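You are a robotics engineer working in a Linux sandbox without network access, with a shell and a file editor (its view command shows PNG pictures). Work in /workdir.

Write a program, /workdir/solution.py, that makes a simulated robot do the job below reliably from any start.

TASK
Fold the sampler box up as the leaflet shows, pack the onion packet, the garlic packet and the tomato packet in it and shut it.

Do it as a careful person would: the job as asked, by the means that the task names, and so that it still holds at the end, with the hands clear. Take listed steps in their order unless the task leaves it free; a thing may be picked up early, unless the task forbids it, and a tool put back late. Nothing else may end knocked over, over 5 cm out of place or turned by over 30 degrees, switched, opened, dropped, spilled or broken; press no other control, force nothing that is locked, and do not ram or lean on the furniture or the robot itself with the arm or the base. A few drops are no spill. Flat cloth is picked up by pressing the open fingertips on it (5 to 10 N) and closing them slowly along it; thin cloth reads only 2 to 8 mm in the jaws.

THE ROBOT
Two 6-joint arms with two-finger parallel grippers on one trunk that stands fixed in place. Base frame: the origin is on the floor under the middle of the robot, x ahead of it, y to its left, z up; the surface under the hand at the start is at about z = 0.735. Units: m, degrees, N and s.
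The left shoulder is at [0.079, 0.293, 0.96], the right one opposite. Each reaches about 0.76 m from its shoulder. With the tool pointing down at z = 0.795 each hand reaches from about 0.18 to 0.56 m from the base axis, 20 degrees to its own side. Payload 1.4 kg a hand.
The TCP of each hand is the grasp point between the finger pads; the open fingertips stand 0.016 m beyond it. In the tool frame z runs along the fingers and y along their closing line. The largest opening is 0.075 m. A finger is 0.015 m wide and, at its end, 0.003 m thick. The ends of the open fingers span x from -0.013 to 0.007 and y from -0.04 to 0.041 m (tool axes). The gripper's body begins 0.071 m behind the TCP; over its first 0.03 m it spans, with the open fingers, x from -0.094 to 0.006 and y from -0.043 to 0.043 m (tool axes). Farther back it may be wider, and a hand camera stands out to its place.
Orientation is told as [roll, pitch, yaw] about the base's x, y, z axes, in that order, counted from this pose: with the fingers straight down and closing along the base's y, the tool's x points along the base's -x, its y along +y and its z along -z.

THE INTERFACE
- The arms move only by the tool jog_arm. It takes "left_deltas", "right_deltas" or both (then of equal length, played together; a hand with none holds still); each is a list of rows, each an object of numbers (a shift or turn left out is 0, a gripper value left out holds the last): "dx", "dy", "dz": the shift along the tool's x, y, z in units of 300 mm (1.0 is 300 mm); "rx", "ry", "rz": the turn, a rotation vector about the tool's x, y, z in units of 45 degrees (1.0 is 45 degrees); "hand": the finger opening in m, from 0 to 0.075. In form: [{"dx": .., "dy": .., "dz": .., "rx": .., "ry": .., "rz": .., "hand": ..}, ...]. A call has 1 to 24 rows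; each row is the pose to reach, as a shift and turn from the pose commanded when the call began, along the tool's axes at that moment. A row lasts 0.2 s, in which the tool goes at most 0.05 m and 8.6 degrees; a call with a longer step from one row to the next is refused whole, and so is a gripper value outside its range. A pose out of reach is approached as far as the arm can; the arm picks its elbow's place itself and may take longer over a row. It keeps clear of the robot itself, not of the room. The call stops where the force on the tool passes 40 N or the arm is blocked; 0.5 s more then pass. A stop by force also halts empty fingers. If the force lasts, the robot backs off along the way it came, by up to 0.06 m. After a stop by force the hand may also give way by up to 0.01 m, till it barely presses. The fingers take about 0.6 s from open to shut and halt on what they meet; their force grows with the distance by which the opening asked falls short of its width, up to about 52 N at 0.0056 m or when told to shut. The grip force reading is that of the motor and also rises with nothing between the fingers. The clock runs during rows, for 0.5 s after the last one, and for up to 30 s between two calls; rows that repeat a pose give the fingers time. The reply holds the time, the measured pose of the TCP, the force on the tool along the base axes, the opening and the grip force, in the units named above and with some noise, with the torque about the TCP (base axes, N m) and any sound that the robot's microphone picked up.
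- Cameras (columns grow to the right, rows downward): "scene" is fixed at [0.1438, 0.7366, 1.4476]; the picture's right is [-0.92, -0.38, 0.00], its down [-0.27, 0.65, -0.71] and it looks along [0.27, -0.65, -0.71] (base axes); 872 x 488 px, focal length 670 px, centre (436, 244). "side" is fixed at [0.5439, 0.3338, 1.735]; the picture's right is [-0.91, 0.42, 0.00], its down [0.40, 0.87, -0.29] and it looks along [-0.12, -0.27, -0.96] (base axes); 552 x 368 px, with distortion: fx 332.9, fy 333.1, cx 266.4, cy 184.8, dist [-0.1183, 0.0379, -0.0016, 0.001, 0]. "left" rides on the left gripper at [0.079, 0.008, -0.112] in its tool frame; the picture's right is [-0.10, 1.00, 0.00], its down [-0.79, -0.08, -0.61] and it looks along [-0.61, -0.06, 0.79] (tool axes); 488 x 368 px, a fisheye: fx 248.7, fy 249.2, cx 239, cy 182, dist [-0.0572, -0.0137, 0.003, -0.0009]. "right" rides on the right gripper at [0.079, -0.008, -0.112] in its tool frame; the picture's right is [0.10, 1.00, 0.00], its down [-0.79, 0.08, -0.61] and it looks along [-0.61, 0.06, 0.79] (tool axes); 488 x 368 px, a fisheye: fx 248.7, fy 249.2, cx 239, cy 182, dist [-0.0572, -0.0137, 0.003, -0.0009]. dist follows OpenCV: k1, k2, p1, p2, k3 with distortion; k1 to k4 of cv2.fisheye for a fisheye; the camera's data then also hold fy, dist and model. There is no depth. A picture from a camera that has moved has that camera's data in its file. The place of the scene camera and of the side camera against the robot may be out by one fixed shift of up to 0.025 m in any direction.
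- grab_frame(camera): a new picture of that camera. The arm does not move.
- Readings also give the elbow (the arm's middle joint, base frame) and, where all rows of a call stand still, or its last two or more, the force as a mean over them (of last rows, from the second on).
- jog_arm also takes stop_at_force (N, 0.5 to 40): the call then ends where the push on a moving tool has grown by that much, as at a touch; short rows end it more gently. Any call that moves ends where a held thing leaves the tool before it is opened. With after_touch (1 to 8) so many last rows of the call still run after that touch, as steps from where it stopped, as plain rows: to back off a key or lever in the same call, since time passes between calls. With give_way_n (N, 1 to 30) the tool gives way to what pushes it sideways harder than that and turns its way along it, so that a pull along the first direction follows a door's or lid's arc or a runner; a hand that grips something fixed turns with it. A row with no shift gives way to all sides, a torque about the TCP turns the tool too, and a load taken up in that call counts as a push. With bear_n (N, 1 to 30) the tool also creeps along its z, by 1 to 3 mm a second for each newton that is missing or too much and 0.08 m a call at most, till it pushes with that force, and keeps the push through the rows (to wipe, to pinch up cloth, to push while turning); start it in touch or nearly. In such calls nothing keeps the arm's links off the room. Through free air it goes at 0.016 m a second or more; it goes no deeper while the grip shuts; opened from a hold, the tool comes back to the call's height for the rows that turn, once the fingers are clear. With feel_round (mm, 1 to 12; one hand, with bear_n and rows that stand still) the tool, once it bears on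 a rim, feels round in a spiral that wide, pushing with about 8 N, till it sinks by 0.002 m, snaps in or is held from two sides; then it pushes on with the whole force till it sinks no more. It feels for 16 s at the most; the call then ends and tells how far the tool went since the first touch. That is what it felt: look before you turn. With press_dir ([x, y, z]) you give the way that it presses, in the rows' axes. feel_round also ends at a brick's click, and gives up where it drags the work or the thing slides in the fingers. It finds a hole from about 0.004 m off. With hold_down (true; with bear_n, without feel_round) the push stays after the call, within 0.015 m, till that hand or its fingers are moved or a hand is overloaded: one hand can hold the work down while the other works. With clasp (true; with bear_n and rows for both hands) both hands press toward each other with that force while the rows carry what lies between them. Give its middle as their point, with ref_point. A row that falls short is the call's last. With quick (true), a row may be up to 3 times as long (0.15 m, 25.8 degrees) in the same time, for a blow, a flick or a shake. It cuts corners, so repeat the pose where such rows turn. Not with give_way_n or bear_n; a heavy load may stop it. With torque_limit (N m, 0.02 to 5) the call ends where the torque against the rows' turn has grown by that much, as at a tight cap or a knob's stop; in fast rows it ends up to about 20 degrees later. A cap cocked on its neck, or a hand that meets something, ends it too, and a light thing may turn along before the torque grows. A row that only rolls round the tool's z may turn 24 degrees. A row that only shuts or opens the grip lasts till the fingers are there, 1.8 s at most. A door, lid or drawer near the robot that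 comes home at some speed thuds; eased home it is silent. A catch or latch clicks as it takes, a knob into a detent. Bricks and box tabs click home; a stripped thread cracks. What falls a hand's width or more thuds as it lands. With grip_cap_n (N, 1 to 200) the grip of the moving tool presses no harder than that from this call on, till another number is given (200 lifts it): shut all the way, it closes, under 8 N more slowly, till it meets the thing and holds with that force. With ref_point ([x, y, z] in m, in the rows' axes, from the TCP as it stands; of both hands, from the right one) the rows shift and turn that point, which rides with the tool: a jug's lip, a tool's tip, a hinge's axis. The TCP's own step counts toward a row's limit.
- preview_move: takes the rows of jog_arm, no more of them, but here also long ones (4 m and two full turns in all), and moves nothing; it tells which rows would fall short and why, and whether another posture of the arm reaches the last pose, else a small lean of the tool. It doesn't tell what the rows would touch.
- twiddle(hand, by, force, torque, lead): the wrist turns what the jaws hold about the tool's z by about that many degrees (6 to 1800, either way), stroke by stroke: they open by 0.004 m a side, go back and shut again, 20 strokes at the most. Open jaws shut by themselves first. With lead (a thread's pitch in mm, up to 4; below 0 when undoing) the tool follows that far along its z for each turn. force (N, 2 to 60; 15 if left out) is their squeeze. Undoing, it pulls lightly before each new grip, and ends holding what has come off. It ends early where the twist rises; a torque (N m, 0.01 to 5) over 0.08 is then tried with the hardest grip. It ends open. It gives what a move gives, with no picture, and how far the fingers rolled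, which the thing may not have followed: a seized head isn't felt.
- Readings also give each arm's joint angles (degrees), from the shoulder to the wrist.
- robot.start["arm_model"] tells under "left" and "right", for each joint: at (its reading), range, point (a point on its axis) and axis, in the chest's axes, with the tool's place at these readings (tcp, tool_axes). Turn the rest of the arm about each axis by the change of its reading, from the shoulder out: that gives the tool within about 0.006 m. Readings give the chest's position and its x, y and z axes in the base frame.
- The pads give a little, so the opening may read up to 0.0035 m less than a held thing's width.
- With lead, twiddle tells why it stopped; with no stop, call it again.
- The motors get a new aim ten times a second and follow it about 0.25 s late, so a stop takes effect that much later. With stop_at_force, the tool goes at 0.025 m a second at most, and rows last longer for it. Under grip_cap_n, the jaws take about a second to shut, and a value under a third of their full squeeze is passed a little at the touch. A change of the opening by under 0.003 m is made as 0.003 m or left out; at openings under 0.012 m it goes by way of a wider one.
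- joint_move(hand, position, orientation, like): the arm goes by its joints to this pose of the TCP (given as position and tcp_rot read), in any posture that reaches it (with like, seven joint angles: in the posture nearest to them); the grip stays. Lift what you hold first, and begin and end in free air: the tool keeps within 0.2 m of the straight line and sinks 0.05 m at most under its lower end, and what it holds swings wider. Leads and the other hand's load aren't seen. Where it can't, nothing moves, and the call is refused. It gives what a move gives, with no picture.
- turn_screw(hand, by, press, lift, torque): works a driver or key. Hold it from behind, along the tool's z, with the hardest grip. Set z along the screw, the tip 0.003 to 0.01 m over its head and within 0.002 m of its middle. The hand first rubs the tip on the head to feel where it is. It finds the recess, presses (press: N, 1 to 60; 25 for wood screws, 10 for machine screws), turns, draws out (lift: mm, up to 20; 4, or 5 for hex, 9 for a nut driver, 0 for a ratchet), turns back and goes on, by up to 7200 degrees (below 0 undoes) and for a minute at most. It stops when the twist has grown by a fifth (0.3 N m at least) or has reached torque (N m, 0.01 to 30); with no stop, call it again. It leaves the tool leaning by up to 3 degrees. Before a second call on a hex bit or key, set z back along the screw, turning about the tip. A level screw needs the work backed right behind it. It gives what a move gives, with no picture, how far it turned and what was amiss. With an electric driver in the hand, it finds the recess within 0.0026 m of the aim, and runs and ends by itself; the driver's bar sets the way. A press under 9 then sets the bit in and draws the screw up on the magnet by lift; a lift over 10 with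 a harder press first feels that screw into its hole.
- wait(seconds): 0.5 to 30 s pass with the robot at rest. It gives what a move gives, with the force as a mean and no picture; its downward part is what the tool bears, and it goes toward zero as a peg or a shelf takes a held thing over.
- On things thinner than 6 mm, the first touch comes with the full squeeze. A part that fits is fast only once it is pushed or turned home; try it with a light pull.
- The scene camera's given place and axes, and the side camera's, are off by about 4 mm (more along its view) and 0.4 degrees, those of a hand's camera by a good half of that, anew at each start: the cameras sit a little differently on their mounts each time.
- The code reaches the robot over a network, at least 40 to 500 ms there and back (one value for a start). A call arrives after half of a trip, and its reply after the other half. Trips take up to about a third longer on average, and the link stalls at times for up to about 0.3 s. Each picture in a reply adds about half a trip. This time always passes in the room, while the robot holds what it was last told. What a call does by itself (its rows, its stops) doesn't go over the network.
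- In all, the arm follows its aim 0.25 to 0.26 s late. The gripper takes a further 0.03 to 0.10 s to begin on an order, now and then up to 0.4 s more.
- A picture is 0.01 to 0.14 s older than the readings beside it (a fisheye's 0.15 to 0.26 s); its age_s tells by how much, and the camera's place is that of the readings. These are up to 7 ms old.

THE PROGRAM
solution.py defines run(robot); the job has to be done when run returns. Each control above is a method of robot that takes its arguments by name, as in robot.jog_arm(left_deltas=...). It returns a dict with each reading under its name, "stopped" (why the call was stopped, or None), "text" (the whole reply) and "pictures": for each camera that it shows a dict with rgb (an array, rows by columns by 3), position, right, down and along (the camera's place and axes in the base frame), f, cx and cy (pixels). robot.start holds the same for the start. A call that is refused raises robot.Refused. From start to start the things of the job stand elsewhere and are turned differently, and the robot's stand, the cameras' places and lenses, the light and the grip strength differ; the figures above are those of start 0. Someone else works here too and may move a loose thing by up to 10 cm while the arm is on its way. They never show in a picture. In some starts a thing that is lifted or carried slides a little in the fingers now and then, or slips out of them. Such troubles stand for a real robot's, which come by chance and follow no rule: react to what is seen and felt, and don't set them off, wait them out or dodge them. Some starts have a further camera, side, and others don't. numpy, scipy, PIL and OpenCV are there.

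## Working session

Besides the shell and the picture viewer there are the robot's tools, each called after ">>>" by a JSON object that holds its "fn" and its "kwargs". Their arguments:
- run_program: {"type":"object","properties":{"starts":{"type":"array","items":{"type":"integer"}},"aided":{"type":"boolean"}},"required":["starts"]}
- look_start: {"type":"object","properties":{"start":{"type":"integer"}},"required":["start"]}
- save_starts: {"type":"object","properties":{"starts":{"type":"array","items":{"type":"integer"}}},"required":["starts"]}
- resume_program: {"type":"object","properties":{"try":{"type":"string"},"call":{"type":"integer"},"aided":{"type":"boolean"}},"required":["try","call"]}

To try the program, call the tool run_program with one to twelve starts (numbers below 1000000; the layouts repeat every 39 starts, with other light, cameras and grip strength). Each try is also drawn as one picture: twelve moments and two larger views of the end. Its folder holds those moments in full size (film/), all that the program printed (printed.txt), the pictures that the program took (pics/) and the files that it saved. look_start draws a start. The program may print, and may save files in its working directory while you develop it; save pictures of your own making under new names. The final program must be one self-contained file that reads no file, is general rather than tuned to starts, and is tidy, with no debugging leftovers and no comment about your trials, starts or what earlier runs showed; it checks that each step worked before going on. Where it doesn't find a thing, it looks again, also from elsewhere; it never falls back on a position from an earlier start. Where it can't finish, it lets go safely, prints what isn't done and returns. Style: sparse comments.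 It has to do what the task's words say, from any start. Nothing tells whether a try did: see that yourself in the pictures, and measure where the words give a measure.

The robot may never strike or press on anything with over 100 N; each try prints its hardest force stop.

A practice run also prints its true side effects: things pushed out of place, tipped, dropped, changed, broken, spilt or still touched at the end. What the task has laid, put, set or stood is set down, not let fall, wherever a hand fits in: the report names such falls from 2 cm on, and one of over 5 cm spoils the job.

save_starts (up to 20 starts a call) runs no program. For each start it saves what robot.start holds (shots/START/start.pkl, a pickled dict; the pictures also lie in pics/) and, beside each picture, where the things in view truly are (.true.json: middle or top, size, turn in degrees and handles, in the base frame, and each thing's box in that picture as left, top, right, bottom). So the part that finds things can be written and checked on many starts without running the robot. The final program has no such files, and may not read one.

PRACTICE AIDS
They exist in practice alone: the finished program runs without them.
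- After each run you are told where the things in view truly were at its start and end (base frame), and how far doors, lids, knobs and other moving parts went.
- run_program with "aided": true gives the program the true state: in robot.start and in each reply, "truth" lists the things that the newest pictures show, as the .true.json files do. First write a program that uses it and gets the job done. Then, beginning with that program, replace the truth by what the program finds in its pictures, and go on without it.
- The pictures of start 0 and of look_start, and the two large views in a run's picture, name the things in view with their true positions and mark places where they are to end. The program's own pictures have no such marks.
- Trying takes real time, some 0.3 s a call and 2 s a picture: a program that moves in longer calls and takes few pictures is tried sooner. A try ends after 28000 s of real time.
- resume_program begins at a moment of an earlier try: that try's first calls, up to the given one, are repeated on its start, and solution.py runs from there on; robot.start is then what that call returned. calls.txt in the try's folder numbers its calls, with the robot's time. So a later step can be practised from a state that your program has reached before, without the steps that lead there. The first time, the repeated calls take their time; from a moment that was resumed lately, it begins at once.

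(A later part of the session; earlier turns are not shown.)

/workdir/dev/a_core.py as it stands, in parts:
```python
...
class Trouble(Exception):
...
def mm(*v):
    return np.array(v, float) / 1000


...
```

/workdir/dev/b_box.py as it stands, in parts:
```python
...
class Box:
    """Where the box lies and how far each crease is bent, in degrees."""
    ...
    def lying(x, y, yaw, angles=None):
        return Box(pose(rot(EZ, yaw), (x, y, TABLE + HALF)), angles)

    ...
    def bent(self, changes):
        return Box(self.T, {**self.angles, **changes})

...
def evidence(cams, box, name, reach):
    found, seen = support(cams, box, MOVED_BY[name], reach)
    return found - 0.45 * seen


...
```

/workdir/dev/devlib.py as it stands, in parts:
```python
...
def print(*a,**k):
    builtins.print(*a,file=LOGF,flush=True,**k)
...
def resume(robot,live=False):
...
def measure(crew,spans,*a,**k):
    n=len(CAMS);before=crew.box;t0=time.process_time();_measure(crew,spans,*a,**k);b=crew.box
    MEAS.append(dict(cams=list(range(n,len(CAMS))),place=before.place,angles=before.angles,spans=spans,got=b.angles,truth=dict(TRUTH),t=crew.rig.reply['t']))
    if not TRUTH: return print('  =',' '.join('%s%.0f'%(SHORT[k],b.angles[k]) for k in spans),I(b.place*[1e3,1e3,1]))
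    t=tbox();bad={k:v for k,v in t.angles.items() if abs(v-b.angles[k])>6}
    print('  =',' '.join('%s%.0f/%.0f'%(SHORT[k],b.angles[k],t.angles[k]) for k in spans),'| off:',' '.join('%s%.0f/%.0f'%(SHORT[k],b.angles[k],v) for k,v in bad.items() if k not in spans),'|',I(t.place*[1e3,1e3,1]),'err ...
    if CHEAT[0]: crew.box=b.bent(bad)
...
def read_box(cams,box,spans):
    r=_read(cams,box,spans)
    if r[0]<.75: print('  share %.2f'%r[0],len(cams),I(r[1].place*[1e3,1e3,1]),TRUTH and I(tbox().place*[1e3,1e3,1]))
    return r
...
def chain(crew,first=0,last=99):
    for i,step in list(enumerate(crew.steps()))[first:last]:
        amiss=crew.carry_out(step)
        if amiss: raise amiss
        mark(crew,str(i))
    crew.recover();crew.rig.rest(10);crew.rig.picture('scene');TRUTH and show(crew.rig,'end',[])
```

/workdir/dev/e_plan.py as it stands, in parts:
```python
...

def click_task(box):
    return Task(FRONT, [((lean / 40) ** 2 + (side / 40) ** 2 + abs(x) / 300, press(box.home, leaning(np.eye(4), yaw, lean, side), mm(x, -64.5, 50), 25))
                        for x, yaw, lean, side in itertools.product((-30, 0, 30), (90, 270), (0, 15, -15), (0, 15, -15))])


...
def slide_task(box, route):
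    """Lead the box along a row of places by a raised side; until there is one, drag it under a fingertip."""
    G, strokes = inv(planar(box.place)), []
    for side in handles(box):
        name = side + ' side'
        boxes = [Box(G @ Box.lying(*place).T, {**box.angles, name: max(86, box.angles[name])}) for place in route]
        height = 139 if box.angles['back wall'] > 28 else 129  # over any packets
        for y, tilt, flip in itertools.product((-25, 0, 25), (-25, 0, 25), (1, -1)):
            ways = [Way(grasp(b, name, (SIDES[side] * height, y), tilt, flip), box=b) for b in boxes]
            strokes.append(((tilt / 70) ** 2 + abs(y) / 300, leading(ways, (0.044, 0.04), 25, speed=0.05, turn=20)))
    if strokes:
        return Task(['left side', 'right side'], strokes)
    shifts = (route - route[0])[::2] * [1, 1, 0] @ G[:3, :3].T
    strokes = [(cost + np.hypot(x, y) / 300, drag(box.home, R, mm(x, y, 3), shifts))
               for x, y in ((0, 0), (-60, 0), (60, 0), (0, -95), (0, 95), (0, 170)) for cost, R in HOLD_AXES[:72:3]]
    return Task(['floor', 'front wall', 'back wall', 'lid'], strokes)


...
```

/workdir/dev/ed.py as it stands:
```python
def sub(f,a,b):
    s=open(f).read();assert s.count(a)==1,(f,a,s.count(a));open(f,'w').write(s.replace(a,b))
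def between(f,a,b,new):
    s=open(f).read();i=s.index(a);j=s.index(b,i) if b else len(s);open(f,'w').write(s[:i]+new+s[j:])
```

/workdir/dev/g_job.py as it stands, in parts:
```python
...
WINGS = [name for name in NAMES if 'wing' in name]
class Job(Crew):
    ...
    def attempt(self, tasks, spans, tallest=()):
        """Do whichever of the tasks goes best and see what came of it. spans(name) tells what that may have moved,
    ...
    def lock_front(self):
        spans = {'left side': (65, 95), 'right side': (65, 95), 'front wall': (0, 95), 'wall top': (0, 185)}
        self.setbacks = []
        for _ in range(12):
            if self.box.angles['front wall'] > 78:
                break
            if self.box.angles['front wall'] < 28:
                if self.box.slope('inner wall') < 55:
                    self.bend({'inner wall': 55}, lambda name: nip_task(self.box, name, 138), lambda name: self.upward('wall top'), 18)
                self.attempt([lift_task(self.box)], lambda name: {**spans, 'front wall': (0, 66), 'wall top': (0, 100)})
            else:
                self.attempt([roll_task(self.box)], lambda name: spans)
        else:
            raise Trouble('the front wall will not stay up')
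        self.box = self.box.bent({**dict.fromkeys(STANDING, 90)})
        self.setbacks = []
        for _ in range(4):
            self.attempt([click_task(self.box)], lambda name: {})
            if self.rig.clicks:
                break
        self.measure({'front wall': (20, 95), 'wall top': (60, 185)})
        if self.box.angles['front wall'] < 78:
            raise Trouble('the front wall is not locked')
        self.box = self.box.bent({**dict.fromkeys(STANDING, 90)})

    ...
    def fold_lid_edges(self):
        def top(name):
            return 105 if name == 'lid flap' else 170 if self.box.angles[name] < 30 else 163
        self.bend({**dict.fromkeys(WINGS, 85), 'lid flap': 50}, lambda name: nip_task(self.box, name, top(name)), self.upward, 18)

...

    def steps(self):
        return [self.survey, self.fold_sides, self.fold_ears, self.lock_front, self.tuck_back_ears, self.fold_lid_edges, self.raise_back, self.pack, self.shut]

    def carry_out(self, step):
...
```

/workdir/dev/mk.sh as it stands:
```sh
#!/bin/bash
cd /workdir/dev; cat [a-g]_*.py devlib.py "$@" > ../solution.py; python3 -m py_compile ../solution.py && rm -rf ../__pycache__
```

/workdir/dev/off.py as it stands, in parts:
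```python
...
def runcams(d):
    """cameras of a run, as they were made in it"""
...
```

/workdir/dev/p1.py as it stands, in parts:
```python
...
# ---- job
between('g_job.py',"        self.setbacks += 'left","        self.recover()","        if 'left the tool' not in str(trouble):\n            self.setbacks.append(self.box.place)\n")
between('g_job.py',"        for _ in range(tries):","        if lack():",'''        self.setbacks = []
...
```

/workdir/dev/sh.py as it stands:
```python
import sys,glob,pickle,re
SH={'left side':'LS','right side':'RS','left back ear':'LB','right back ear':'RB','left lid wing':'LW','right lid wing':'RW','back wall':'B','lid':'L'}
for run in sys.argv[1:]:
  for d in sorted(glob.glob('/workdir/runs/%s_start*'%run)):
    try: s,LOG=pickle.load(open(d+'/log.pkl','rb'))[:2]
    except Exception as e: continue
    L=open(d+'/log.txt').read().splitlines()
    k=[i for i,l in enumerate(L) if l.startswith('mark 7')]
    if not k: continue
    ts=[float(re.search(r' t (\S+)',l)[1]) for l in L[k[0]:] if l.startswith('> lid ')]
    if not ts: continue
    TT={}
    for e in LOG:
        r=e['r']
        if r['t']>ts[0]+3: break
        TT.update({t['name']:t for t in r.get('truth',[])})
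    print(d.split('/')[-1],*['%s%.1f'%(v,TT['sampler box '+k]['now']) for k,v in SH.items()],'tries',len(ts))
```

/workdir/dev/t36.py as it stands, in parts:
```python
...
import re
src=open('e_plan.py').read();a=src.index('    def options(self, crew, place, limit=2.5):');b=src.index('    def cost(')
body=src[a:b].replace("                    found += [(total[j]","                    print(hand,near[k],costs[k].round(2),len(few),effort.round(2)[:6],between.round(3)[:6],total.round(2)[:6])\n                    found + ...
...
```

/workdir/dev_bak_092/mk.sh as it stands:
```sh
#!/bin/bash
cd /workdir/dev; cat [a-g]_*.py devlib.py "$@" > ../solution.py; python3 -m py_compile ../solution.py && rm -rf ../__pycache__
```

```bash
cd /workdir/dev; for r in 092 094; do for d in ../runs/${r}_*; do echo -n "${d##*_start} "; sed -n '/^mark 4/,/^mark 5/p' $d/log.txt | grep -o "^  = [LR]W[0-9/-]*" | cut -c5- | tr '\n' ' '; echo; done; done; cat x2.py; cat thaw.py
```

```text
41 LW15/15 LW88/87 RW15/17 RW89/88 
44 LW6/6 LW34/34 LW91/92 RW0/1 RW0/1 RW12/13 RW80/79 RW95/94 
52 LW15/16 LW90/88 RW15/16 RW86/86 
55 LW10/10 LW38/39 LW95/94 RW14/16 RW90/89 
57 LW15/15 LW90/88 RW13/14 RW82/81 RW95/94 
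58 LW15/16 RW15/17 RW83/82 RW97/96 LW79/79 LW98/97 
61 RW16/17 LW12/17 LW90/89 RW82/81 RW96/94 
62 LW17/17 LW88/87 RW13/14 RW86/85 
63 RW4/8 RW23/24 RW85/84 LW14/14 LW88/87 
66 LW15/16 LW81/81 LW97/96 RW6/4 RW21/22 RW76/76 RW100/95 
76 RW16/16 RW87/86 LW15/16 LW96/93 
78 LW16/16 LW53/53 LW107/89 RW6/6 RW36/37 RW95/94 
120 LW14/16 RW14/14 RW81/79 RW96/94 LW86/87 
173 LW16/15 LW38/38 LW91/90 RW1/0 RW7/6 RW7/6 RW6/6 RW7/6 RW6/6 RW8/8 RW28/29 RW92/92 
176 RW17/16 RW79/79 RW95/94 LW17/16 LW91/89 
177 LW17/16 LW90/88 RW14/16 RW92/92 
181 LW15/16 LW86/86 RW9/7 RW28/29 RW90/90 
182 RW17/17 RW91/92 LW15/18 LW90/88 
184 RW10/11 LW13/14 LW85/86 RW31/33 RW92/89 
185 RW15/12 LW15/15 LW91/90 RW90/87 
186 LW9/9 LW36/37 LW94/94 RW9/10 RW34/35 RW95/94 
187 LW15/16 LW91/90 RW12/15 RW87/85 
188 LW15/16 LW83/86 LW96/96 RW16/17 RW90/90 
189 LW15/14 LW40/40 LW92/91 RW15/13 RW37/37 RW92/92 
def main(robot):
    crew=resume(robot);VERBOSE[0]=1
    for _ in range(2):
        crew.attempt([shut_task(crew.box)], lambda name: {'back wall': (22, 92), 'lid': (-6, 100), 'lid flap': (0, 100)}, {'back wall': 60, 'lid': 56})
        if crew.box.slope('lid')>171: break
    print(astr(tangles()))
# thaw.py RUN T [RUN T ...] -> st.py with STATES keyed by time; prints the call numbers
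import sys,pickle,glob,re,numpy as np
out={}
for run,t in zip(sys.argv[1::2],sys.argv[2::2]):
    d='/workdir/runs/'+run;t=float(t)
    st,LOG,C,M=pickle.load(open(d+'/log.pkl','rb'))
    e=min(LOG,key=lambda e:abs(e['r']['t']-t));t=e['r']['t']
    marks=[(float(l.split()[3]),l.split()[1]) for l in open(d+'/log.txt') if l.startswith('mark')]
    tag=([m for m in marks if m[0]<=t+.01] or marks[:1])[-1][1]
    g={};exec(open(d+'/state_%s.py'%tag).read(),g);S=g['STATE']
    S['arms']={h:dict(qc=a['qc'].tolist(),qg=a['qg'].tolist(),way=np.array(a['way']).tolist(),w=a['w'].tolist(),jaw=a.get('jaw',0.)) for h,a in e['arms'].items()}
    TT={}
    for x in LOG:
        if x['r']['t']<=t: TT.update({k['name']:k for k in x['r'].get('truth',[])})
    S['truth']=TT
    if 'box' in e and e['box']: S['place'],S['angles']=next((x for x in LOG if x['r']['t']>t),e)['box']
    else:
        errs=[[float(v) for v in re.search(r'err (\S+)',l).group(1).split(',')] for l in open(d+'/log.txt') if l.startswith('>') and float(re.search(r' t (\S+)',l).group(1))<=t]
        b=TT['sampler box'];S['place']=(np.array([*b['centre'][:2],b['yaw']])+np.array(errs[-1])/[1e3,1e3,1]).tolist()
        S['angles']={k:float(TT.get('sampler box '+k,{}).get('now',0.)) for k in S['angles']}
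    S['clicks']=sum(l.count('click') for x in LOG if x['r']['t']<=t for l in x['r']['text'].splitlines() if 'heard' in l) or S['clicks']
    call=[l.split()[0] for l in open(d+'/calls.txt') if l[0].isdigit() and abs(float(l.split()[1])-t)<.051 and 'grab' not in l and 'preview' not in l]
    print(run,'call',call,'t',t);out[t]=S
open('/workdir/dev/st.py','w').write('STATES=%r\n'%out)
```

```bash
cd /workdir/dev; sed -n '/^mark 4/,/^mark 5/p' ../runs/094_start173/log.txt | cut -c1-150 | tail -26; for r in 094_start189 092_start58 092_start76; do echo $r; sed -n '/^mark 7/,$p' ../runs/$r/log.txt | cut -c1-170; done
```

```text
> left side left z 1,0,-100 x 0,100,0 hold None err -9,-2,0 t 1810.4 cpu 0.3
  =  | off:  | 319,77,-2 err -8,0,0 tilt 0 cpu 0.7
  slid True 310,80,0 -> 311,77,-2
> right lid wing left z -4,21,-98 x 1,98,21 hold None err -11,3,0 t 1842.3 cpu 0.3
  = RW1/0 | off:  | 316,78,-2 err -10,1,1 tilt 0 cpu 1.5
> right lid wing left z -4,0,-100 x 0,100,0 hold None err -11,0,1 t 1871.5 cpu 0.3
  = RW7/6 | off:  | 302,78,-2 err -10,2,0 tilt 0 cpu 1.4
> right lid wing left z -4,21,-98 x 1,98,21 hold None err -12,1,0 t 1901.0 cpu 0.3
  = RW7/6 | off:  | 304,78,-3 err -10,1,1 tilt 0 cpu 1.5
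> right lid wing left z -4,41,-91 x -2,-91,-41 hold None err -10,-1,1 t 1929.7 cpu 0.3
  = RW6/6 | off:  | 302,78,-3 err -10,1,1 tilt 0 cpu 1.4
> right lid wing left z -4,21,-98 x -1,-98,-21 hold None err -9,1,1 t 1958.3 cpu 0.2
  = RW7/6 | off:  | 299,78,-3 err -10,0,1 tilt 0 cpu 1.4
> left side left z 1,-42,-91 x 0,91,-42 hold None err -9,-3,1 t 1992.6 cpu 0.3
  =  | off:  | 356,73,17 err -6,0,0 tilt 0 cpu 0.6
  slid True 345,80,18 -> 350,73,17
> right lid wing left z -4,21,-98 x 1,98,21 hold None err -11,3,0 t 2022.9 cpu 0.3
  = RW6/6 | off:  | 357,73,17 err -9,4,1 tilt 0 cpu 1.4
> right lid wing left z -4,-21,-98 x -1,98,-21 hold None err -9,4,0 t 2052.2 cpu 0.2
  = RW8/8 | off:  | 356,74,16 err -9,3,1 tilt 0 cpu 1.4
  share 0.73 2 345,76,17 356,74,16
> right lid wing left z -4,0,-100 x 0,100,0 hold None err -11,2,1 t 2081.1 cpu 0.2
  = RW28/29 | off:  | 343,69,16 err -9,3,1 tilt 0 cpu 1.4
> right lid wing left z -4,21,-98 x 1,98,21 hold None err -12,1,1 t 2109.7 cpu 0.2
  = RW92/92 | off:  | 342,68,17 err -9,3,0 tilt 0 cpu 1.4
mark 5 t 2137.6
094_start189
mark 7 t 1706.4
> lid left z 0,-34,-94 x -100,0,0 hold 3,-79,31 err 3,1,-1 t 1713.5 cpu 0.4
  = B52/51 L44/44 P47/53 | off:  | 349,121,21 err 3,10,0 tilt 0 cpu 8.3
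  share 0.62 2 355,123,21 349,121,21
> lid left z 0,-71,-71 x -100,0,0 hold 3,-79,31 err 6,2,0 t 1771.3 cpu 0.3
  = B86/88 L89/95 P68/84 | off:  | 349,123,18 err 5,-1,-1 tilt 0 cpu 8.3
mark 8 t 1806.2
! None LS90 RS90 LB90 RB90 LF90? RF90? F89? T90 I89 B88 L95 LW90 RW91 P84 t 1806.2
end LS90 RS90 LB90? RB90? LF90? RF90? F89 T90 I89 B88 L95 LW90 RW91 P84 | 349,123,736,18,0
092_start58
mark 7 t 2378.1
> lid left z 0,-34,-94 x -100,0,0 hold 3,-79,32 err 7,23,0 t 2384.6 cpu 0.3
  = B55/51 L38/42 P64/67 | off: LB97/90 | 431,9,20 err 16,16,1 tilt 0 cpu 8.0
> lid left z 0,-71,-71 x -100,0,0 hold 1,-79,32 err 14,21,1 t 2456.1 cpu 0.3
  = B86/88 L92/95 P51/84 | off: LB97/89 | 429,18,20 err 12,15,1 tilt 0 cpu 7.9
mark 8 t 2508.2
! None LS90 RS90 LB89 RB89 LF90? RF90? F89? T90 I89 B88 L95 LW96 RW95 P84 t 2508.2
end LS90 RS90 LB89? RB89? LF90? RF90? F89 T90 I89 B88 L95 LW96? RW95 P84 | 429,18,736,20,0
092_start76
mark 7 t 1944.2
> left side left z 3,0,-100 x 0,100,0 hold None err 12,-4,0 t 1952.0 cpu 0.3
  =  | off:  | 400,215,1 err 13,0,-1 tilt 0 cpu 0.6
  slid True 415,215,0 -> 413,215,0
> lid left z 23,-33,-91 x -97,-8,-21 hold 3,-79,32 err 17,0,-1 t 1983.2 cpu 0.3
  = B51/52 L51/50 P49/53 | off:  | 403,205,2 err 18,-4,-1 tilt 0 cpu 8.4
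> lid left z 17,-71,-69 x -99,-12,-12 hold 3,-79,32 err 15,-5,-1 t 2049.2 cpu 0.3
  = B51/52 L52/51 P49/52 | off:  | 409,192,5 err 14,-5,-1 tilt 0 cpu 9.0
> lid left z 17,-71,-68 x -99,-12,-12 hold 3,-79,32 err 14,-6,-1 t 2112.7 cpu 0.3
  = B88/88 L89/95 P60/84 | off:  | 412,189,6 err 14,-1,0 tilt 0 cpu 7.7
mark 8 t 2155.5
! None LS90 RS90? LB90 RB90 LF90 RF90? F89? T89 I90 B88 L95 LW90 RW88 P84 t 2155.5
end LS90 RS90 LB90? RB90? LF90? RF90? F89 T89 I90 B88 L95 LW90 RW88 P84 | 412,189,736,6,0
```

```bash
cd /workdir/dev; python3 - <<'EOF'
from ed import *
sub('e_plan.py',"name: max(86, box.angles[name])}) for place in route]","name: 86}) for place in route]")
sub('e_plan.py',"def click_task(box):","def click_task(box, y):")
sub('e_plan.py',"mm(x, -64.5, 50), 25))","mm(x, y, 50), 25))")
sub('g_job.py',"""        for _ in range(4):
            self.attempt([click_task(self.box)], lambda name: {})
            if self.rig.clicks:
                break
""","""        for n, y in enumerate((-64.5, -61, -64.5, -67, -61)):
            self.attempt([click_task(self.box, y)], lambda name: {})
            if self.rig.clicks and n > len(self.setbacks):
                break
""")
sub('g_job.py',"dict.fromkeys(WINGS, 85)","dict.fromkeys(WINGS, 90)")
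EOF
sed -n 128,320p b_box.py; python3 thaw.py 094_start184 1228.2 094_start177 1020; ls x*.py; cat x1.py
```

```text
# ---------------------------------------------------------------- seeing the box

class Edges:
    """The edges of the box that a camera should see, and what its picture has across them."""

    def __init__(self, cam, box, only=None):
        pick = np.ones(len(RIM), bool) if only is None else only[RIM_OWNER]
        owner, eye = RIM_OWNER[pick], cam.T[:3, 3]
        F = box.stack[owner]
        P = np.einsum('nij,nj->ni', F[:, :3, :3], RIM[pick]) + F[:, :3, 3]
        out, face = np.einsum('nij,nj->ni', F[:, :3, :3], RIM_NORMALS[pick]), F[:, :3, 2]
        along = np.cross(face, out)
        across = unit(np.cross(along, P - eye))
        across *= np.sign((across * out).sum(1))[:, None]
        P = P + face * (HALF * np.sign((across * face).sum(1)))[:, None]
        far = np.linalg.norm(P - eye, axis=1)
        u = cam.project(P)
        t = cam.project(P + along * 1e-3) - u
        n = unit(t[:, ::-1] * [1, -1])
        n *= np.sign(((cam.project(P + across * 1e-3) - u) * n).sum(1))[:, None]
        step = across * np.maximum(far * 3.5 / cam.lens['f'], 0.004)[:, None]
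        hits = box.cast(eye, np.vstack([P, P + step, P - step])).reshape(len(NAMES), 3, -1)
        front, behind, beneath = np.where(np.arange(len(NAMES))[:, None, None] == owner, np.inf, hits).min(0)
        stepped, borrowed = (np.isfinite(depth) & (depth > 0.012) for depth in (behind, beneath))
        keep = (front > -0.004) & cam.inside(u) & np.where(np.isinf(behind), ~borrowed, stepped & (P[:, 2] > TABLE + 0.01))
        keep &= np.linalg.norm(t, axis=1) > 0.2 * cam.lens['f'] * 1e-3 / far
        self.cam, self.P, self.u, self.n = cam, P[keep], u[keep], n[keep]
        self.owner, self.free = owner[keep], np.isinf(behind)[keep]

    def search(self, reach):
        """For each edge point the offset in pixels of the best edge within reach, its strength, and if it is in view."""
        s = np.arange(-reach - 1.5, reach + 1.6, 0.5)
        at = self.u[:, None] + s[None, :, None] * self.n[:, None]
        warm, light, plain = (map_coordinates(layer, [at[..., 1], at[..., 0]], order=1) for layer in self.cam.layers())
        clear = np.minimum(plain[:, :-6], plain[:, 6:]) > 0.5
        colour = (warm[:, 1:-5] - warm[:, 5:-1]) / 0.2
        shade = np.abs(light[:, 2:-4] - light[:, 4:-2]) / 0.1 * (np.minimum(warm[:, :-6], warm[:, 6:]) > self.cam.neutral + 0.25)
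        response = np.where(self.free[:, None], colour, shade) * clear
        best = (response * (1 - 0.3 * (s[3:-3] / (reach + 1)) ** 2)).argmax(1)
        rows, k = np.arange(len(best)), np.clip(best, 1, response.shape[1] - 2)
        a, b, c = response[rows, k - 1], response[rows, k], response[rows, k + 1]
        fine = np.clip(0.5 * (a - c) / np.minimum(a - 2 * b + c, -1e-6), -1, 1)
        return s[3:-3][k] + 0.5 * fine, response[rows, best], clear[:, clear.shape[1] // 2]

    def rates(self):
        """Pixels across each edge per metre of motion of its point."""
        return np.stack([((self.cam.project(self.P + e * 1e-4) - self.u) * self.n).sum(1) / 1e-4 for e in np.eye(3)], 1)


def support(cams, box, only=None, reach=1.5):
    """Evidence for a state of the box: edges found where they should be, less those missing in plain view."""
    found = seen = 0
    for cam in cams:
        edges = Edges(cam, box, only)
        if len(edges.u):
            _, strength, clear = edges.search(reach)
            weight = np.where(edges.free, 1, 0.6) * clear
            found, seen = found + (weight * np.clip(strength, 0, 1)).sum(), seen + weight.sum()
    return found, seen


def fit(cams, box, loose=(), reaches=(8, 5, 3, 2), only=None, sway=(0.002, 0.007), arms=()):
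    """Refine the box's place and its loose creases, and the joint offsets and camera seats of `arms`.
    Each camera may also be out by about `sway` (m, rad), and is put right."""
    n = 3 + len(loose)
    spread = [0.02, 0.02, 0.12] + [0.2] * len(loose)
    for cam in cams:
        spread += np.repeat((0.015, 0.007) if cam.arm is None and arms else sway, 3).tolist()
    spread += ([0.03] * 6 + [0.002] * 3 + [0.004] * 3) * len(arms)
    prior, total = 1 / np.array(spread) ** 2, np.zeros(len(spread))
    twists, first = np.zeros((len(cams), 6, len(prior))), n + 6 * len(cams)
    for i, cam in enumerate(cams):
        twists[i, :, n + 6 * i:n + 6 * i + 6] = np.eye(6)
        if cam.arm in arms:
            (T, J), k = cam.arm.fk(cam.q + cam.arm.offset, True), first + 12 * arms.index(cam.arm)
            R = T[:3, :3]
            twists[i, :, k:k + 12] = np.c_[J, np.block([[R, R @ skew(cam.mount[:3, 3])], [0 * R, R]])]
    for reach in reaches:
        rows, offsets, weights = [], [], []
        for cam, twist in zip(cams, twists):
            edges = Edges(cam, box, only)
            if not len(edges.u):
                continue
            offset, strength, _ = edges.search(reach)
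            g = edges.rates()
            A = -np.c_[g, np.cross(edges.P - cam.pivot(), g)] @ twist
            A[:, :2], A[:, 2] = g[:, :2], (g * np.cross(EZ, edges.P - box.T[:3, 3])).sum(1)
            for k, name in enumerate(loose):
                C = box.crease(name)
                A[:, 3 + k] = (g * np.cross(C[:3, 0], edges.P - C[:3, 3])).sum(1) * MOVED_BY[name][edges.owner]
            rows.append(A)
            offsets.append(offset)
            weights.append((strength > 0.5) * np.where(edges.free, 1, 0.25))
        if not rows:
            break
        A, y, w0 = np.vstack(rows), np.concatenate(offsets), np.concatenate(weights)
        w = w0
        for scale in np.geomspace(reach, max(0.7, reach / 5), 6):
            x = np.linalg.solve(A.T @ (A * w[:, None]) + np.diag(prior), A.T @ (w * y) - prior * total)
            w = w0 / (1 + ((y - A @ x) / scale) ** 2) ** 2
        total += x
        angles = {**box.angles, **{name: box.angles[name] + np.degrees(x[3 + k]) for k, name in enumerate(loose)}}
        box = Box.lying(*(box.place + [x[0], x[1], np.degrees(x[2])]), angles)
        for cam, twist in zip(cams, twists):
            d, p = twist @ x, cam.pivot()
            cam.T = pose(expm(d[3:]), p + d[:3] - expm(d[3:]) @ p) @ cam.T
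    for i, arm in enumerate(arms):
        d = total[first + 12 * i:first + 12 * i + 12]
        p = next(cam.mount[:3, 3] for cam in cams if cam.arm is arm)
        arm.offset, arm.seat = arm.offset + d[:6], pose(expm(d[9:]), p + d[6:9] - expm(d[9:]) @ p) @ arm.seat
    return box


def evidence(cams, box, name, reach):
    found, seen = support(cams, box, MOVED_BY[name], reach)
    return found - 0.45 * seen


def trials(name, spans):
    """Angles to try for a crease. A wall and what hangs on it are tried together, the two creases of its top as one."""
    child = {'back wall': 'lid', 'front wall': 'wall top'}.get(name)
    if child not in spans:
        return [{name: angle} for angle in np.arange(*spans[name], 2.5)]
    pairs = [(a, slope - a) for a in np.arange(*spans[name], 6) for slope in np.arange(-12, 270, 3 if child == 'lid' else 6)]
    return [{name: a, **({child: b} if child == 'lid' else rolled(b))} for a, b in pairs if spans[child][0] <= b <= spans[child][1]]


def rolled(bend):
    top = min(bend, max(50, bend / 2))
    return {'wall top': top, 'inner wall': bend - top}


def best_fit(cams, boxes, *how):
    """Of several guesses at the box, the one that fits best, and the cameras as they were put right for it."""
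    fits = []
    for box in boxes:
        views = [copy.copy(cam) for cam in cams]
        fits.append((fit(views, box, *how), views))
    return max(fits, key=lambda f: evidence(f[1], f[0], 'floor', 1.5))


def agreement(cams, box):
    found, seen = support(cams, box)
    return found / (seen + 20)


def read_box(cams, box, spans):
    """The share of its edges that are found, and the box, with the creases in `spans` anywhere between their limits."""
    still = np.array([not set(lineage(name)) & set(spans) for name in NAMES])
    (box, cams), done = best_fit(cams, [box], (), (24, 16, 10, 6, 4, 3, 2), still), set()
    for name in spans:
        if name not in done:
            tried = sorted(trials(name, spans), key=lambda angles: -evidence(cams, box.bent(angles), name, 3))
            loose = list(tried[0])[:2]
            box, cams = best_fit(cams, [box.bent(angles) for angles in tried[:4 * len(loose)]], loose, (6, 4, 3, 2))
            done |= set(tried[0])
    return agreement(cams, box), box


class Plan:
    """The table top as seen from above, 4 mm to the cell."""
    CELL, X0, Y0 = 0.004, -0.05, -0.75
    X, Y = np.meshgrid(X0 + CELL * np.arange(260), Y0 + CELL * np.arange(400), indexing='ij')
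    POINTS = np.stack([X, Y, 0 * X + TABLE], -1)

    @classmethod
    def cells(cls, P):
        return (np.asarray(P)[..., :2] - [cls.X0, cls.Y0]) / cls.CELL


def locate(cams, box, yaws, radius):
    """Coarse search for the card's outline within a radius of where the box is thought to be."""
    maps = []
    for cam in cams:
        valid, warm = cam.sample(Plan.POINTS, cam.layers()[0])
        maps.append(np.pad(np.clip((warm - cam.neutral - 0.33) / 0.12, -1, 1) * valid, 90).astype(np.float32))
    near = np.hypot(Plan.X - box.T[0, 3], Plan.Y - box.T[1, 3]) < radius
    best = (-np.inf, box)
    for yaw in yaws:
        tried, score = Box.lying(*box.place[:2], yaw, box.angles), 0
        for cam, brown in zip(cams, maps):
            eye, shape = cam.T[:3, 3], np.zeros((181, 181), np.uint8)
            for name in NAMES:
                V = carry(tried.frames[name], PANELS[name].V)
                V = eye + (V - eye) * ((eye[2] - TABLE) / np.maximum(eye[2] - V[:, 2], 0.03))[:, None]
                cv2.fillConvexPoly(shape, np.int32(((V - tried.T[:3, 3])[:, 1::-1] / Plan.CELL + 90) * 16), 1, shift=4)
            ring = cv2.dilate(shape, np.ones((11, 11), np.uint8)) - shape
            score = score + cv2.matchTemplate(brown, shape.astype(np.float32) - 1.5 * ring.astype(np.float32), cv2.TM_CCORR) / shape.sum()
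        i = np.unravel_index(np.where(near, score, -9).argmax(), near.shape)
        if score[i] > best[0]:
            best = (score[i], Box.lying(Plan.X[i], Plan.Y[i], yaw, box.angles))
    return best[1]
094_start184 call ['857'] t 1228.2
094_start177 call ['706'] t 1019.1
x1.py
x2.py
x3.py
x4.py
x5.py
x6.py
x7.py
x8.py
x9.py
x_roll.py
def main(robot):
    crew=resume(robot);VERBOSE[0]=1
    spans = {'left side': (65, 95), 'right side': (65, 95), 'front wall': (0, 95), 'wall top': (0, 185)}
    for _ in range(2):
        crew.attempt([roll_task(crew.box)], lambda name: spans)
        if crew.box.angles['front wall']>78: break
    print(astr(tangles()))
```

```bash
cd /workdir/dev; cat t41.py; echo ----; cat t42.py
```

```text
from tv import *
I=lambda v:','.join(str(int(round(x))) for x in v)
def dbg(c,task):
    print('strokes',len(task.strokes),'holds',task.strokes and task.holds and len(task.holds.poses),'now',task.cost(c,c.box.place),'edge',c.table.edge,'clear',c.table.clearance(c.box,c.box.place[None]))
    n=0
    for route in c.routes([task],9):
        place=route[-1]
        print(I(place*[1e3,1e3,1]),round(task.cost(c,place),2),route is not None and [round(slide_task(c.box,route[:k]).cost(c,c.box.place),2) for k in (9,7,5,3)]);n+=1
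        if n>5: break
if __name__=='__main__':
    c,L=crew_at('088_start18',425);print({k:round(v) for k,v in c.box.angles.items()});dbg(c,ear_task(c.box,'left back ear',170))
    c,L=crew_at('088_start27',1105);print({k:round(v) for k,v in c.box.angles.items()});dbg(c,roll_task(c.box))
----
from t41 import *
import cv2
def draw(c,places):
    t=c.table;im=np.dstack([255-90*t.taken.astype(np.uint8)-90*t.tall.astype(np.uint8)]*3).copy()
    for k,p in enumerate(places):
        for r,cc in Plan.cells(Box.lying(*p,c.box.angles).cloud()): cv2.circle(im,(int(cc),int(r)),0,[(0,0,255),(255,0,0),(0,150,0)][k%3],-1)
    r=int(Plan.cells(np.array([t.edge,0,0]))[0]);im[max(r,0)]=(0,200,200)
    return im[::-1,::-1]
if __name__=='__main__':
    ims=[]
    for run,t in zip(sys.argv[1::2],sys.argv[2::2]):
        c,L=crew_at(run,float(t));ims.append(draw(c,[c.box.place]))
    cv2.imwrite('/workdir/pics/r.png',np.hstack(ims))
```

```bash
cd /workdir/dev; cat tv.py; grep -l "MEAS\|M=pickle\|M\[" t*.py | head; 
```

```text
from off import *
import zlib
def crew_at(run,t):
    d='/workdir/runs/'+run;st,LOG,C,M=pickle.load(open(d+'/log.pkl','rb'))
    e=min(LOG,key=lambda e:abs(e['r']['t']-t))
    marks=[(float(l.split()[3]),l.split()[1]) for l in open(d+'/log.txt') if l.startswith('mark')]
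    tag=([m for m in marks if m[0]<=t+.01] or marks[:1])[-1][1]
    g={};exec(open(d+'/state_%s.py'%tag).read(),g);S=g['STATE']
    class R: start=dict(st,pictures={'scene':0})
    c=Job(R);c.rig.take(e['r'])
    for h,a in c.arms.items():
        a.offset,a.seat=np.array(S[h][0]),np.array(S[h][1]);x=e['arms'][h];a.q_cmd,a.q_goal,a.jaw=x['qc'],x['qg'],x.get('jaw',a.opening);a.cmd=a.fk(a.q_cmd)
    m=[m for m in M if m['t']<=t+.01][-1];c.box=Box.lying(*m['place'],m['got']);c.packets={k:np.array(v) for k,v in S['packets'].items()}
    c.table=Table(S['edge'],np.unpackbits(np.frombuffer(zlib.decompress(S['low']),np.uint8)).reshape(260,400)>0,np.arange(260)[:,None]>=np.array(S['tall'])[None])
    return c,LOG
if __name__=='__main__':
  np.set_printoptions(precision=3)
  for run,t in (('064_start4',816.4),('064_start14',833.4)):
    c,LOG=crew_at(run,t)
    for h,a in c.arms.items(): print(h,np.degrees(a.q_goal).round(),a.goal[:3,3],a.goal[:3,2],'room',c.room_for(h,a.goal,.075),'spare',posture(a,a.goal)[1].round(1),np.degrees(posture(a,a.goal)[0]).round(),'up',posture(a,shifted(a.goal,.09*EZ))[1].round(1))
    print('apart',apart(*[limb(a,a.goal,.075)[1] for a in c.arms.values()]))
t27.py
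t28.py
t32.py
thaw.py
tv.py
```

```bash
cd /workdir/dev; cat off.py; cat t32.py
```

```text
import sys,os,glob,json,pickle,time
sys.path.insert(0,'/workdir')
for _f in sorted(glob.glob('/workdir/dev/[a-g]_*.py')): exec(compile(open(_f).read(),_f,'exec'))
from rect import truth
np.set_printoptions(precision=1,suppress=True,linewidth=180)
def start(i): return pickle.load(open(f'/workdir/shots/{i}/start.pkl','rb'))
def draw(cam,box,s=1.5):
    im=cv2.resize(cam.rgb,None,fx=s,fy=s);e=Edges(cam,box);o,st,cl=e.search(1.5)
    for u,f,x in zip(e.u,e.free,st): cv2.circle(im,tuple(((u+.5)*s).astype(int)),1,((0,255,0) if f else (0,200,255)) if x>.5 else (255,0,0),-1)
    return im
def sheet(ims,cols,name='/workdir/pics/r.png'):
    H=min(i.shape[0] for i in ims);ims=[cv2.resize(i,(i.shape[1]*H//i.shape[0],H),interpolation=cv2.INTER_AREA) for i in ims]
    rows=[np.hstack(ims[i:i+cols]) for i in range(0,len(ims),cols)];W=max(r.shape[1] for r in rows)
    cv2.imwrite(name,np.vstack([np.pad(r,((0,0),(0,W-r.shape[1]),(0,0))) for r in rows])[...,::-1])
def loadpic(f):
    d=json.load(open(f[:-4]+'.json'));d['rgb']=cv2.imread(f)[...,::-1].copy();return d
def runcams(d):
    """cameras of a run, as they were made in it"""
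    st,LOG,CAMS=pickle.load(open(d+'/log.pkl','rb'))[:3];fs=[f for f in sorted(glob.glob(d+'/pics/*.png'),key=lambda f:int(os.path.basename(f).split('_')[0])) if not os.path.basename(f).startswith('000_')]
    arms={h:Arm(h,st) for h in HANDS};out=[]
    for f,c in zip(fs,CAMS):
        e=[e for e in LOG if e['r']['t']<=c['t']][-1]
        for a in arms.values(): a.read(e['r'])
        cam=Camera(loadpic(f),arms.get(c['name']));cam.links=c['links'];cam.info=c;cam.file=f;out.append(cam)
    return arms,out
def truebox(th):
    t=th['sampler box'];return Box.lying(*t['centre'][:2],t['yaw'],{n:th.get('sampler box '+n,{}).get('now',0.) for n in NAMES[1:]})
from off import *
for run in ['075_start3','075_start37','075_start9']:
    st,LOG,C,M=pickle.load(open('/workdir/runs/'+run+'/log.pkl','rb'))
    arms,cams=runcams('/workdir/runs/'+run);n=8+sum(c in [x['name'] for x in C] for c in ('scene','side'))
    cams=cams[2:2+n];tb=truebox({t['name']:t for t in st['truth']})
    b=fit(cams,tb,reaches=(24,16,10,6,4,3,2,2),sway=(0.0015,0.005),arms=list(arms.values()))
    print(run,tb.place*[1e3,1e3,1],b.place*[1e3,1e3,1],[c.info['name'][0]+'%.2f'%agreement([c],b) for c in cams],round(agreement(cams,b),2))
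    if run=='075_start3': sheet([draw(c,b,.7) for c in cams[:1]+cams[-5:-4]+cams[-1:]],3)
```

```bash
cd /workdir/dev; cat > t43.py <<'EOF'
from off import *
from multiprocessing import Pool
def one(d):
    st,LOG,C,M=pickle.load(open(d+'/log.pkl','rb'))
    arms,cams=runcams(d);m=M[-1];cs=[cams[i] for i in m['cams']]
    for c in cs: c.T=c.info['T']
    place=[e for e in LOG if e['r']['t']>m['t']][0]['box'][0]
    b=Box.lying(*place,m['got'])
    share,r=read_box(cs,b,dict.fromkeys(WINGS,(-25,100)))
    return d[-12:],len(cs),round(share,2),[round(r.angles[w]) for w in WINGS],[round(evidence(cs,r,w,2)-evidence(cs,b.bent({w:90}),w,2),1) for w in WINGS]
with Pool(4) as p:
    for r in p.map(one,sorted(glob.glob('/workdir/runs/094_*')+glob.glob('/workdir/runs/092_*'))): print(*r)
EOF
time python3 t43.py
```

```text
/092_start41 6 0.94 [81, 81] [np.float64(3.2), np.float64(-0.9)]
/092_start44 6 0.96 [92, 84] [np.float64(-1.1), np.float64(-4.6)]
/092_start52 6 0.93 [73, 82] [np.float64(34.1), np.float64(6.5)]
/092_start55 6 0.96 [80, 79] [np.float64(3.9), np.float64(7.3)]
/092_start57 6 0.96 [86, 80] [np.float64(-0.6), np.float64(10.0)]
/092_start58 6 0.93 [77, 83] [np.float64(-16.5), np.float64(-2.5)]
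/092_start61 6 0.93 [82, 78] [np.float64(23.2), np.float64(-16.2)]
/092_start62 6 0.95 [79, 79] [np.float64(0.9), np.float64(3.1)]
/092_start63 6 0.97 [83, 80] [np.float64(10.5), np.float64(7.8)]
/092_start66 6 0.93 [83, 68] [np.float64(9.1), np.float64(-13.7)]
/092_start76 6 0.93 [82, 81] [np.float64(23.3), np.float64(8.9)]
/092_start78 6 0.96 [77, 89] [np.float64(-2.0), np.float64(0.3)]
094_start120 6 0.96 [78, 78] [np.float64(19.1), np.float64(-4.9)]
094_start173 6 0.96 [86, 85] [np.float64(6.7), np.float64(4.1)]
094_start176 6 0.94 [84, 81] [np.float64(16.8), np.float64(-2.9)]
094_start177 6 0.96 [83, 71] [np.float64(13.8), np.float64(15.5)]
094_start181 6 0.96 [83, 82] [np.float64(2.1), np.float64(2.8)]
094_start182 6 0.97 [83, 83] [np.float64(18.8), np.float64(8.7)]
094_start184 6 0.93 [-11, 75] [np.float64(58.4), np.float64(-18.3)]
094_start185 6 0.95 [88, 83] [np.float64(-1.9), np.float64(-0.9)]
094_start186 6 0.91 [83, 69] [np.float64(27.2), np.float64(-2.6)]
094_start187 6 0.97 [83, 81] [np.float64(13.1), np.float64(-0.1)]
094_start188 6 0.97 [75, 96] [np.float64(23.5), np.float64(-6.4)]
094_start189 6 0.95 [84, 81] [np.float64(-0.8), np.float64(4.7)]
real	2m4.410s
user	3m58.553s
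sys	0m5.099s
```

```bash
cd /workdir/dev; python3 - <<'EOF'
from ed import *
sub('g_job.py',"""    def steps(self):
        return [self.survey, self.fold_sides, self.fold_ears, self.lock_front, self.tuck_back_ears, self.fold_lid_edges, self.raise_back, self.pack, self.shut]
""","""    def check_wings(self):
        self.measure(dict.fromkeys(WINGS, (-25, 100)))
        for name in WINGS:
            if self.box.angles[name] < 45:
                raise Trouble('the %s has not gone into the box' % name)

    def steps(self):
        return [self.survey, self.fold_sides, self.fold_ears, self.lock_front, self.tuck_back_ears, self.fold_lid_edges, self.raise_back,
                self.pack, self.shut, self.check_wings]
""")
EOF
cat > x3.py <<'EOF'
def main(robot):
    chain(resume(robot),5)
EOF
./mk.sh x3.py st.py
```

```text
(no output)
```

>>> {"fn": "resume_program", "kwargs": {"try": "094_start184", "call": 857, "aided": true}}

```text
start 184: the program ran to its end; ended at 2067 s after 543 calls; force stops 3, the hardest at 43 N; side effects: none; picture: runs/095_start184/film.png
truly, at the start (base frame, m): sampler box middle [0.464, 0.077, 0.736], turned -81.0 degrees; onion packet middle [0.678, -0.231, 0.751], turned -116.0 degrees; sampler box inside top [0.465, 0.078, 0.738], turned -81.0 degrees; garlic packet middle [0.644, -0.312, 0.751], turned -113.0 degrees; tomato packet middle [0.61, -0.393, 0.751], turned -110.0 degrees; sampler box inner wall middle [0.319, 0.054, 0.736], turned to -0.0 degrees (shut 90.0, open 0.0); sampler box wall top middle [0.345, 0.058, 0.736], turned to -0.0 degrees (shut 90.0, open 0.0); sampler box front wall middle [0.372, 0.062, 0.736], turned to -0.0 degrees (shut 90.0, open 0.0); sampler box left front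 ear middle [0.35, 0.18, 0.736], turned to -0.0 degrees (shut 90.0, open 0.0); sampler box right front ear middle [0.389, -0.056, 0.736], turned to -0.0 degrees (shut 90.0, open 0.0); sampler box left side middle [0.444, 0.196, 0.736], turned to 0.0 degrees (shut 90.0, open 0.0); sampler box right side middle [0.483, -0.041, 0.736], turned to 0.0 degrees (shut 90.0, open 0.0); sampler box back wall middle [0.555, 0.093, 0.736], turned to -0.0 degrees (shut 90.0, open 0.0); sampler box left back ear middle [0.535, 0.211, 0.736], turned to 0.0 degrees (shut 90.0, open 0.0); sampler box right back ear middle [0.574, -0.026, 0.736], turned to 0.0 degrees (shut 90.0, open 0.0); sampler box lid middle [0.641, 0.107, 0.736], turned to -0.0 degrees (shut 90.0, open 0.0)
truly, at the end (base frame, m): sampler box middle [0.422, 0.034, 0.736], turned -162.0 degrees; onion packet middle [0.482, 0.042, 0.748], turned -164.0 degrees; sampler box inside top [0.422, 0.032, 0.738], turned -162.0 degrees; garlic packet middle [0.376, 0.009, 0.748], turned -161.0 degrees; tomato packet middle [0.431, 0.028, 0.748], turned -163.0 degrees; sampler box wall top middle [0.401, 0.097, 0.784], turned to 88.2 degrees (shut 90.0, open 0.0); sampler box front wall middle [0.4, 0.1, 0.76], turned to 89.4 degrees (shut 90.0, open 0.0); sampler box inner wall middle [0.403, 0.093, 0.761], turned to 90.9 degrees (shut 90.0, open 0.0); sampler box right front ear middle [0.337, 0.076, 0.76], turned to 89.6 degrees (shut 90.0, open 0.0); sampler box lid flap middle [0.404, 0.089, 0.758], turned to 84.5 degrees (shut 90.0, open 0.0); sampler box left front ear middle [0.466, 0.117, 0.76], turned to 89.6 degrees (shut 90.0, open 0.0); sampler box right back ear middle [0.375, -0.05, 0.76], turned to 89.5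 degrees (shut 90.0, open 0.0); sampler box lid middle [0.424, 0.027, 0.781], turned to 95.1 degrees (shut 90.0, open 0.0); sampler box right side middle [0.33, 0.004, 0.76], turned to 89.7 degrees (shut 90.0, open 0.0); sampler box right lid wing middle [0.335, 0.001, 0.763], turned to 89.3 degrees (shut 90.0, open 0.0); sampler box back wall middle [0.443, -0.033, 0.76], turned to 87.5 degrees (shut 90.0, open 0.0)
truly, parts that move: sampler box inner wall turns from 90 (shut) to 0 (open) degrees: -0 at the start, -3 to 110.4 on the way, 90.9 at the end; sampler box wall top turns from 90 (shut) to 0 (open) degrees: -0 at the start, -1.8 to 131.6 on the way, 88.2 at the end; sampler box front wall turns from 90 (shut) to 0 (open) degrees: -0 at the start, -1.1 to 94.9 on the way, 89.4 at the end; sampler box left front ear turns from 90 (shut) to 0 (open) degrees: -0 at the start, -5.1 to 124.7 on the way, 89.6 at the end; sampler box right front ear turns from 90 (shut) to 0 (open) degrees: -0 at the start, -19.6 to 123.8 on the way, 89.6 at the end; sampler box left side turns from 90 (shut) to 0 (open) degrees: 0 at the start, 0 to 138.1 on the way, 89.1 at the end; sampler box right side turns from 90 (shut) to 0 (open) degrees: 0 at the start, 0 to 145.2 on the way, 89.7 at the end; sampler box back wall turns from 90 (shut) to 0 (open) degrees: -0 at the start, -0.7 to 90.6 on the way, 87.5 at the end
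```

```bash
cd /workdir/dev; cut -c1-150 ../runs/095_start184/log.txt | grep -v "^  seen"; python3 sh.py 095
```

```text
mark r t 1228.2
> lid flap right z 0,-4,-100 x 100,0,0 hold None err 0,1,0 t 1232.3 cpu 0.3
  = P15/15 | off:  | 424,75,-162 err -1,2,0 tilt 0 cpu 1.1
> lid flap right z -21,-4,-98 x 98,-1,-21 hold None err -1,4,0 t 1256.0 cpu 0.2
  = P62/64 | off:  | 424,74,-162 err 0,2,0 tilt 0 cpu 1.1
> right lid wing right z -4,0,-100 x 0,-100,0 hold None err 1,8,0 t 1284.3 cpu 0.3
  = RW9/9 | off:  | 425,74,-163 err 0,3,1 tilt 0 cpu 1.1
> left side left z -7,0,-100 x 0,-100,0 hold None err -2,8,0 t 1316.4 cpu 0.3
  =  | off:  | 468,75,143 err 0,6,1 tilt 0 cpu 0.5
  slid True 520,80,-270 -> 468,81,144
> left lid wing right z 4,0,-100 x 0,100,0 hold None err 1,1,0 t 1342.8 cpu 0.3
  = LW16/15 | off:  | 466,78,143 err 2,2,0 tilt 0 cpu 1.1
> left lid wing right z 4,0,-100 x 0,100,0 hold None err -1,3,0 t 1366.3 cpu 0.3
  = LW83/83 | off:  | 466,81,142 err 1,1,0 tilt 0 cpu 1.1
> left lid wing right z -25,0,-97 x 0,100,0 hold None err -1,10,0 t 1395.5 cpu 0.3
  = LW99/96 | off:  | 466,82,142 err 1,1,0 tilt 0 cpu 1.0
> left side left z -7,0,-100 x 0,100,0 hold None err 0,9,0 t 1426.3 cpu 0.3
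  =  | off:  | 520,84,162 err 0,4,0 tilt 0 cpu 0.5
  slid True 520,80,162 -> 520,88,162
> right lid wing right z -4,-41,-91 x -2,91,-41 hold None err 3,6,1 t 1452.0 cpu 0.3
  = RW8/9 | off:  | 520,84,162 err 2,2,0 tilt 0 cpu 1.1
> right lid wing right z -4,-41,-91 x -2,91,-41 hold None err 3,7,1 t 1474.9 cpu 0.3
  = RW9/10 | off:  | 520,84,162 err 2,3,0 tilt 0 cpu 1.1
> left side left z -7,0,-100 x 0,-100,0 hold None err 0,6,0 t 1504.0 cpu 0.3
  =  | off:  | 519,165,161 err -2,5,1 tilt 0 cpu 0.5
  slid True 520,170,162 -> 517,170,162
> right lid wing right z -4,-41,-91 x -2,91,-41 hold None err 0,9,1 t 1529.7 cpu 0.3
  = RW9/10 | off:  | 517,165,161 err 1,3,0 tilt 0 cpu 1.0
> right lid wing right z -4,-41,-91 x -2,91,-41 hold None err 2,7,0 t 1551.7 cpu 0.3
! stopped in row 15 (right hand): the held thing left the tool LS89 RS89 LB88 RB95 LF90? RF90 F89? T89? I90 LW96 RW40 P63 t 1561.0
  = RW34/36 | off:  | 520,166,163 err 2,5,0 tilt 0 cpu 1.0
> left side left z -7,0,-100 x 0,100,0 hold None err -1,7,0 t 1590.3 cpu 0.2
  =  | off:  | 518,122,162 err 0,5,0 tilt 0 cpu 0.4
  slid True 520,125,162 -> 518,127,162
> right lid wing right z -4,-41,-91 x -2,91,-41 hold None err 3,8,1 t 1615.2 cpu 0.2
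  = RW99/90 | off:  | 517,123,162 err 2,2,1 tilt 0 cpu 1.0
mark 5 t 1638.2
> left side left z -7,0,-100 x 0,-100,0 hold None err -1,5,0 t 1656.8 cpu 0.3
  =  | off: RW99/90 | 415,33,-126 err 0,6,0 tilt 0 cpu 0.5
  slid True 415,35,234 -> 415,39,-126
> left lid wing right z 14,42,-90 x 7,-91,-42 hold -20,-15,4 err -3,5,0 t 1689.6 cpu 0.4
  = B20/18 L-3/-0 | off: RW99/90 | 415,32,-126 err 0,5,-1 tilt 0 cpu 2.5
> left side right z -7,0,-100 x 0,100,0 hold None err 1,8,0 t 1734.7 cpu 0.3
  =  | off: RW99/90 | 417,30,-180 err 1,2,0 tilt 0 cpu 0.4
  slid True 415,35,-180 -> 418,32,-180
> lid right z 0,-53,-85 x 76,-55,34 hold 55,-15,4 err 0,1,0 t 1761.4 cpu 0.3
  = B41/41 L-0/1 | off: RW99/90 | 418,31,-179 err 0,4,-1 tilt 0 cpu 2.7
mark 6 t 1790.0
> left side left z -6,42,-90 x -3,-91,-42 hold None err -2,1,0 t 1806.2 cpu 0.2
  =  | off: RW99/90 | 415,29,-109 err 2,6,0 tilt 0 cpu 0.5
  slid True 415,35,-108 -> 417,35,-109
> floor right z -11,64,-76 x -9,-77,-64 hold None err 2,8,1 t 1852.2 cpu 0.8
  =  | off: RW99/90 | 415,30,-109 err 1,3,0 tilt 0 cpu 0.4
> floor right z 11,64,-76 x 9,-77,-64 hold None err 4,5,1 t 1899.0 cpu 0.6
  =  | off: RW99/90 | 415,30,-109 err 1,2,0 tilt 0 cpu 0.4
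> floor right z 0,47,-88 x 0,-88,-47 hold None err 2,7,0 t 1948.3 cpu 0.6
  =  | off: RW99/90 | 415,30,-109 err 2,2,0 tilt 0 cpu 0.4
mark 7 t 1965.8
> left side left z -6,42,-90 x -3,-91,-42 hold None err 5,2,1 t 1971.8 cpu 0.3
  =  | off: RW99/90 | 417,40,-161 err 3,-1,0 tilt 0 cpu 0.5
  slid True 415,35,-162 -> 420,39,-161
> lid right z -23,-33,-91 x 97,-8,-21 hold -3,-79,31 err 4,-12,0 t 1999.3 cpu 0.3
  = B87/88 L90/95 P70/84 | off: RW99/89 | 422,34,-162 err 0,4,0 tilt 0 cpu 5.5
mark 8 t 2040.1
  = LW78/95 RW81/89 | off: P70/84 | 422,34,-162 err 2,6,0 tilt 0 cpu 1.7
mark 9 t 2051.0
! None LS89? RS90 LB90? RB90 LF90 RF90 F89 T88 I91 B88 L95 LW95? RW89 P84 t 2051.0
end LS89? RS90 LB90? RB90 LF90 RF90 F89 T88 I91 B88 L95 LW95? RW89 P84 | 422,34,736,-162,0
095_start184 LS89.1 RS89.0 LB88.8 RB94.8 LW96.2 RW89.7 B36.8 L-0.3 tries 1
```

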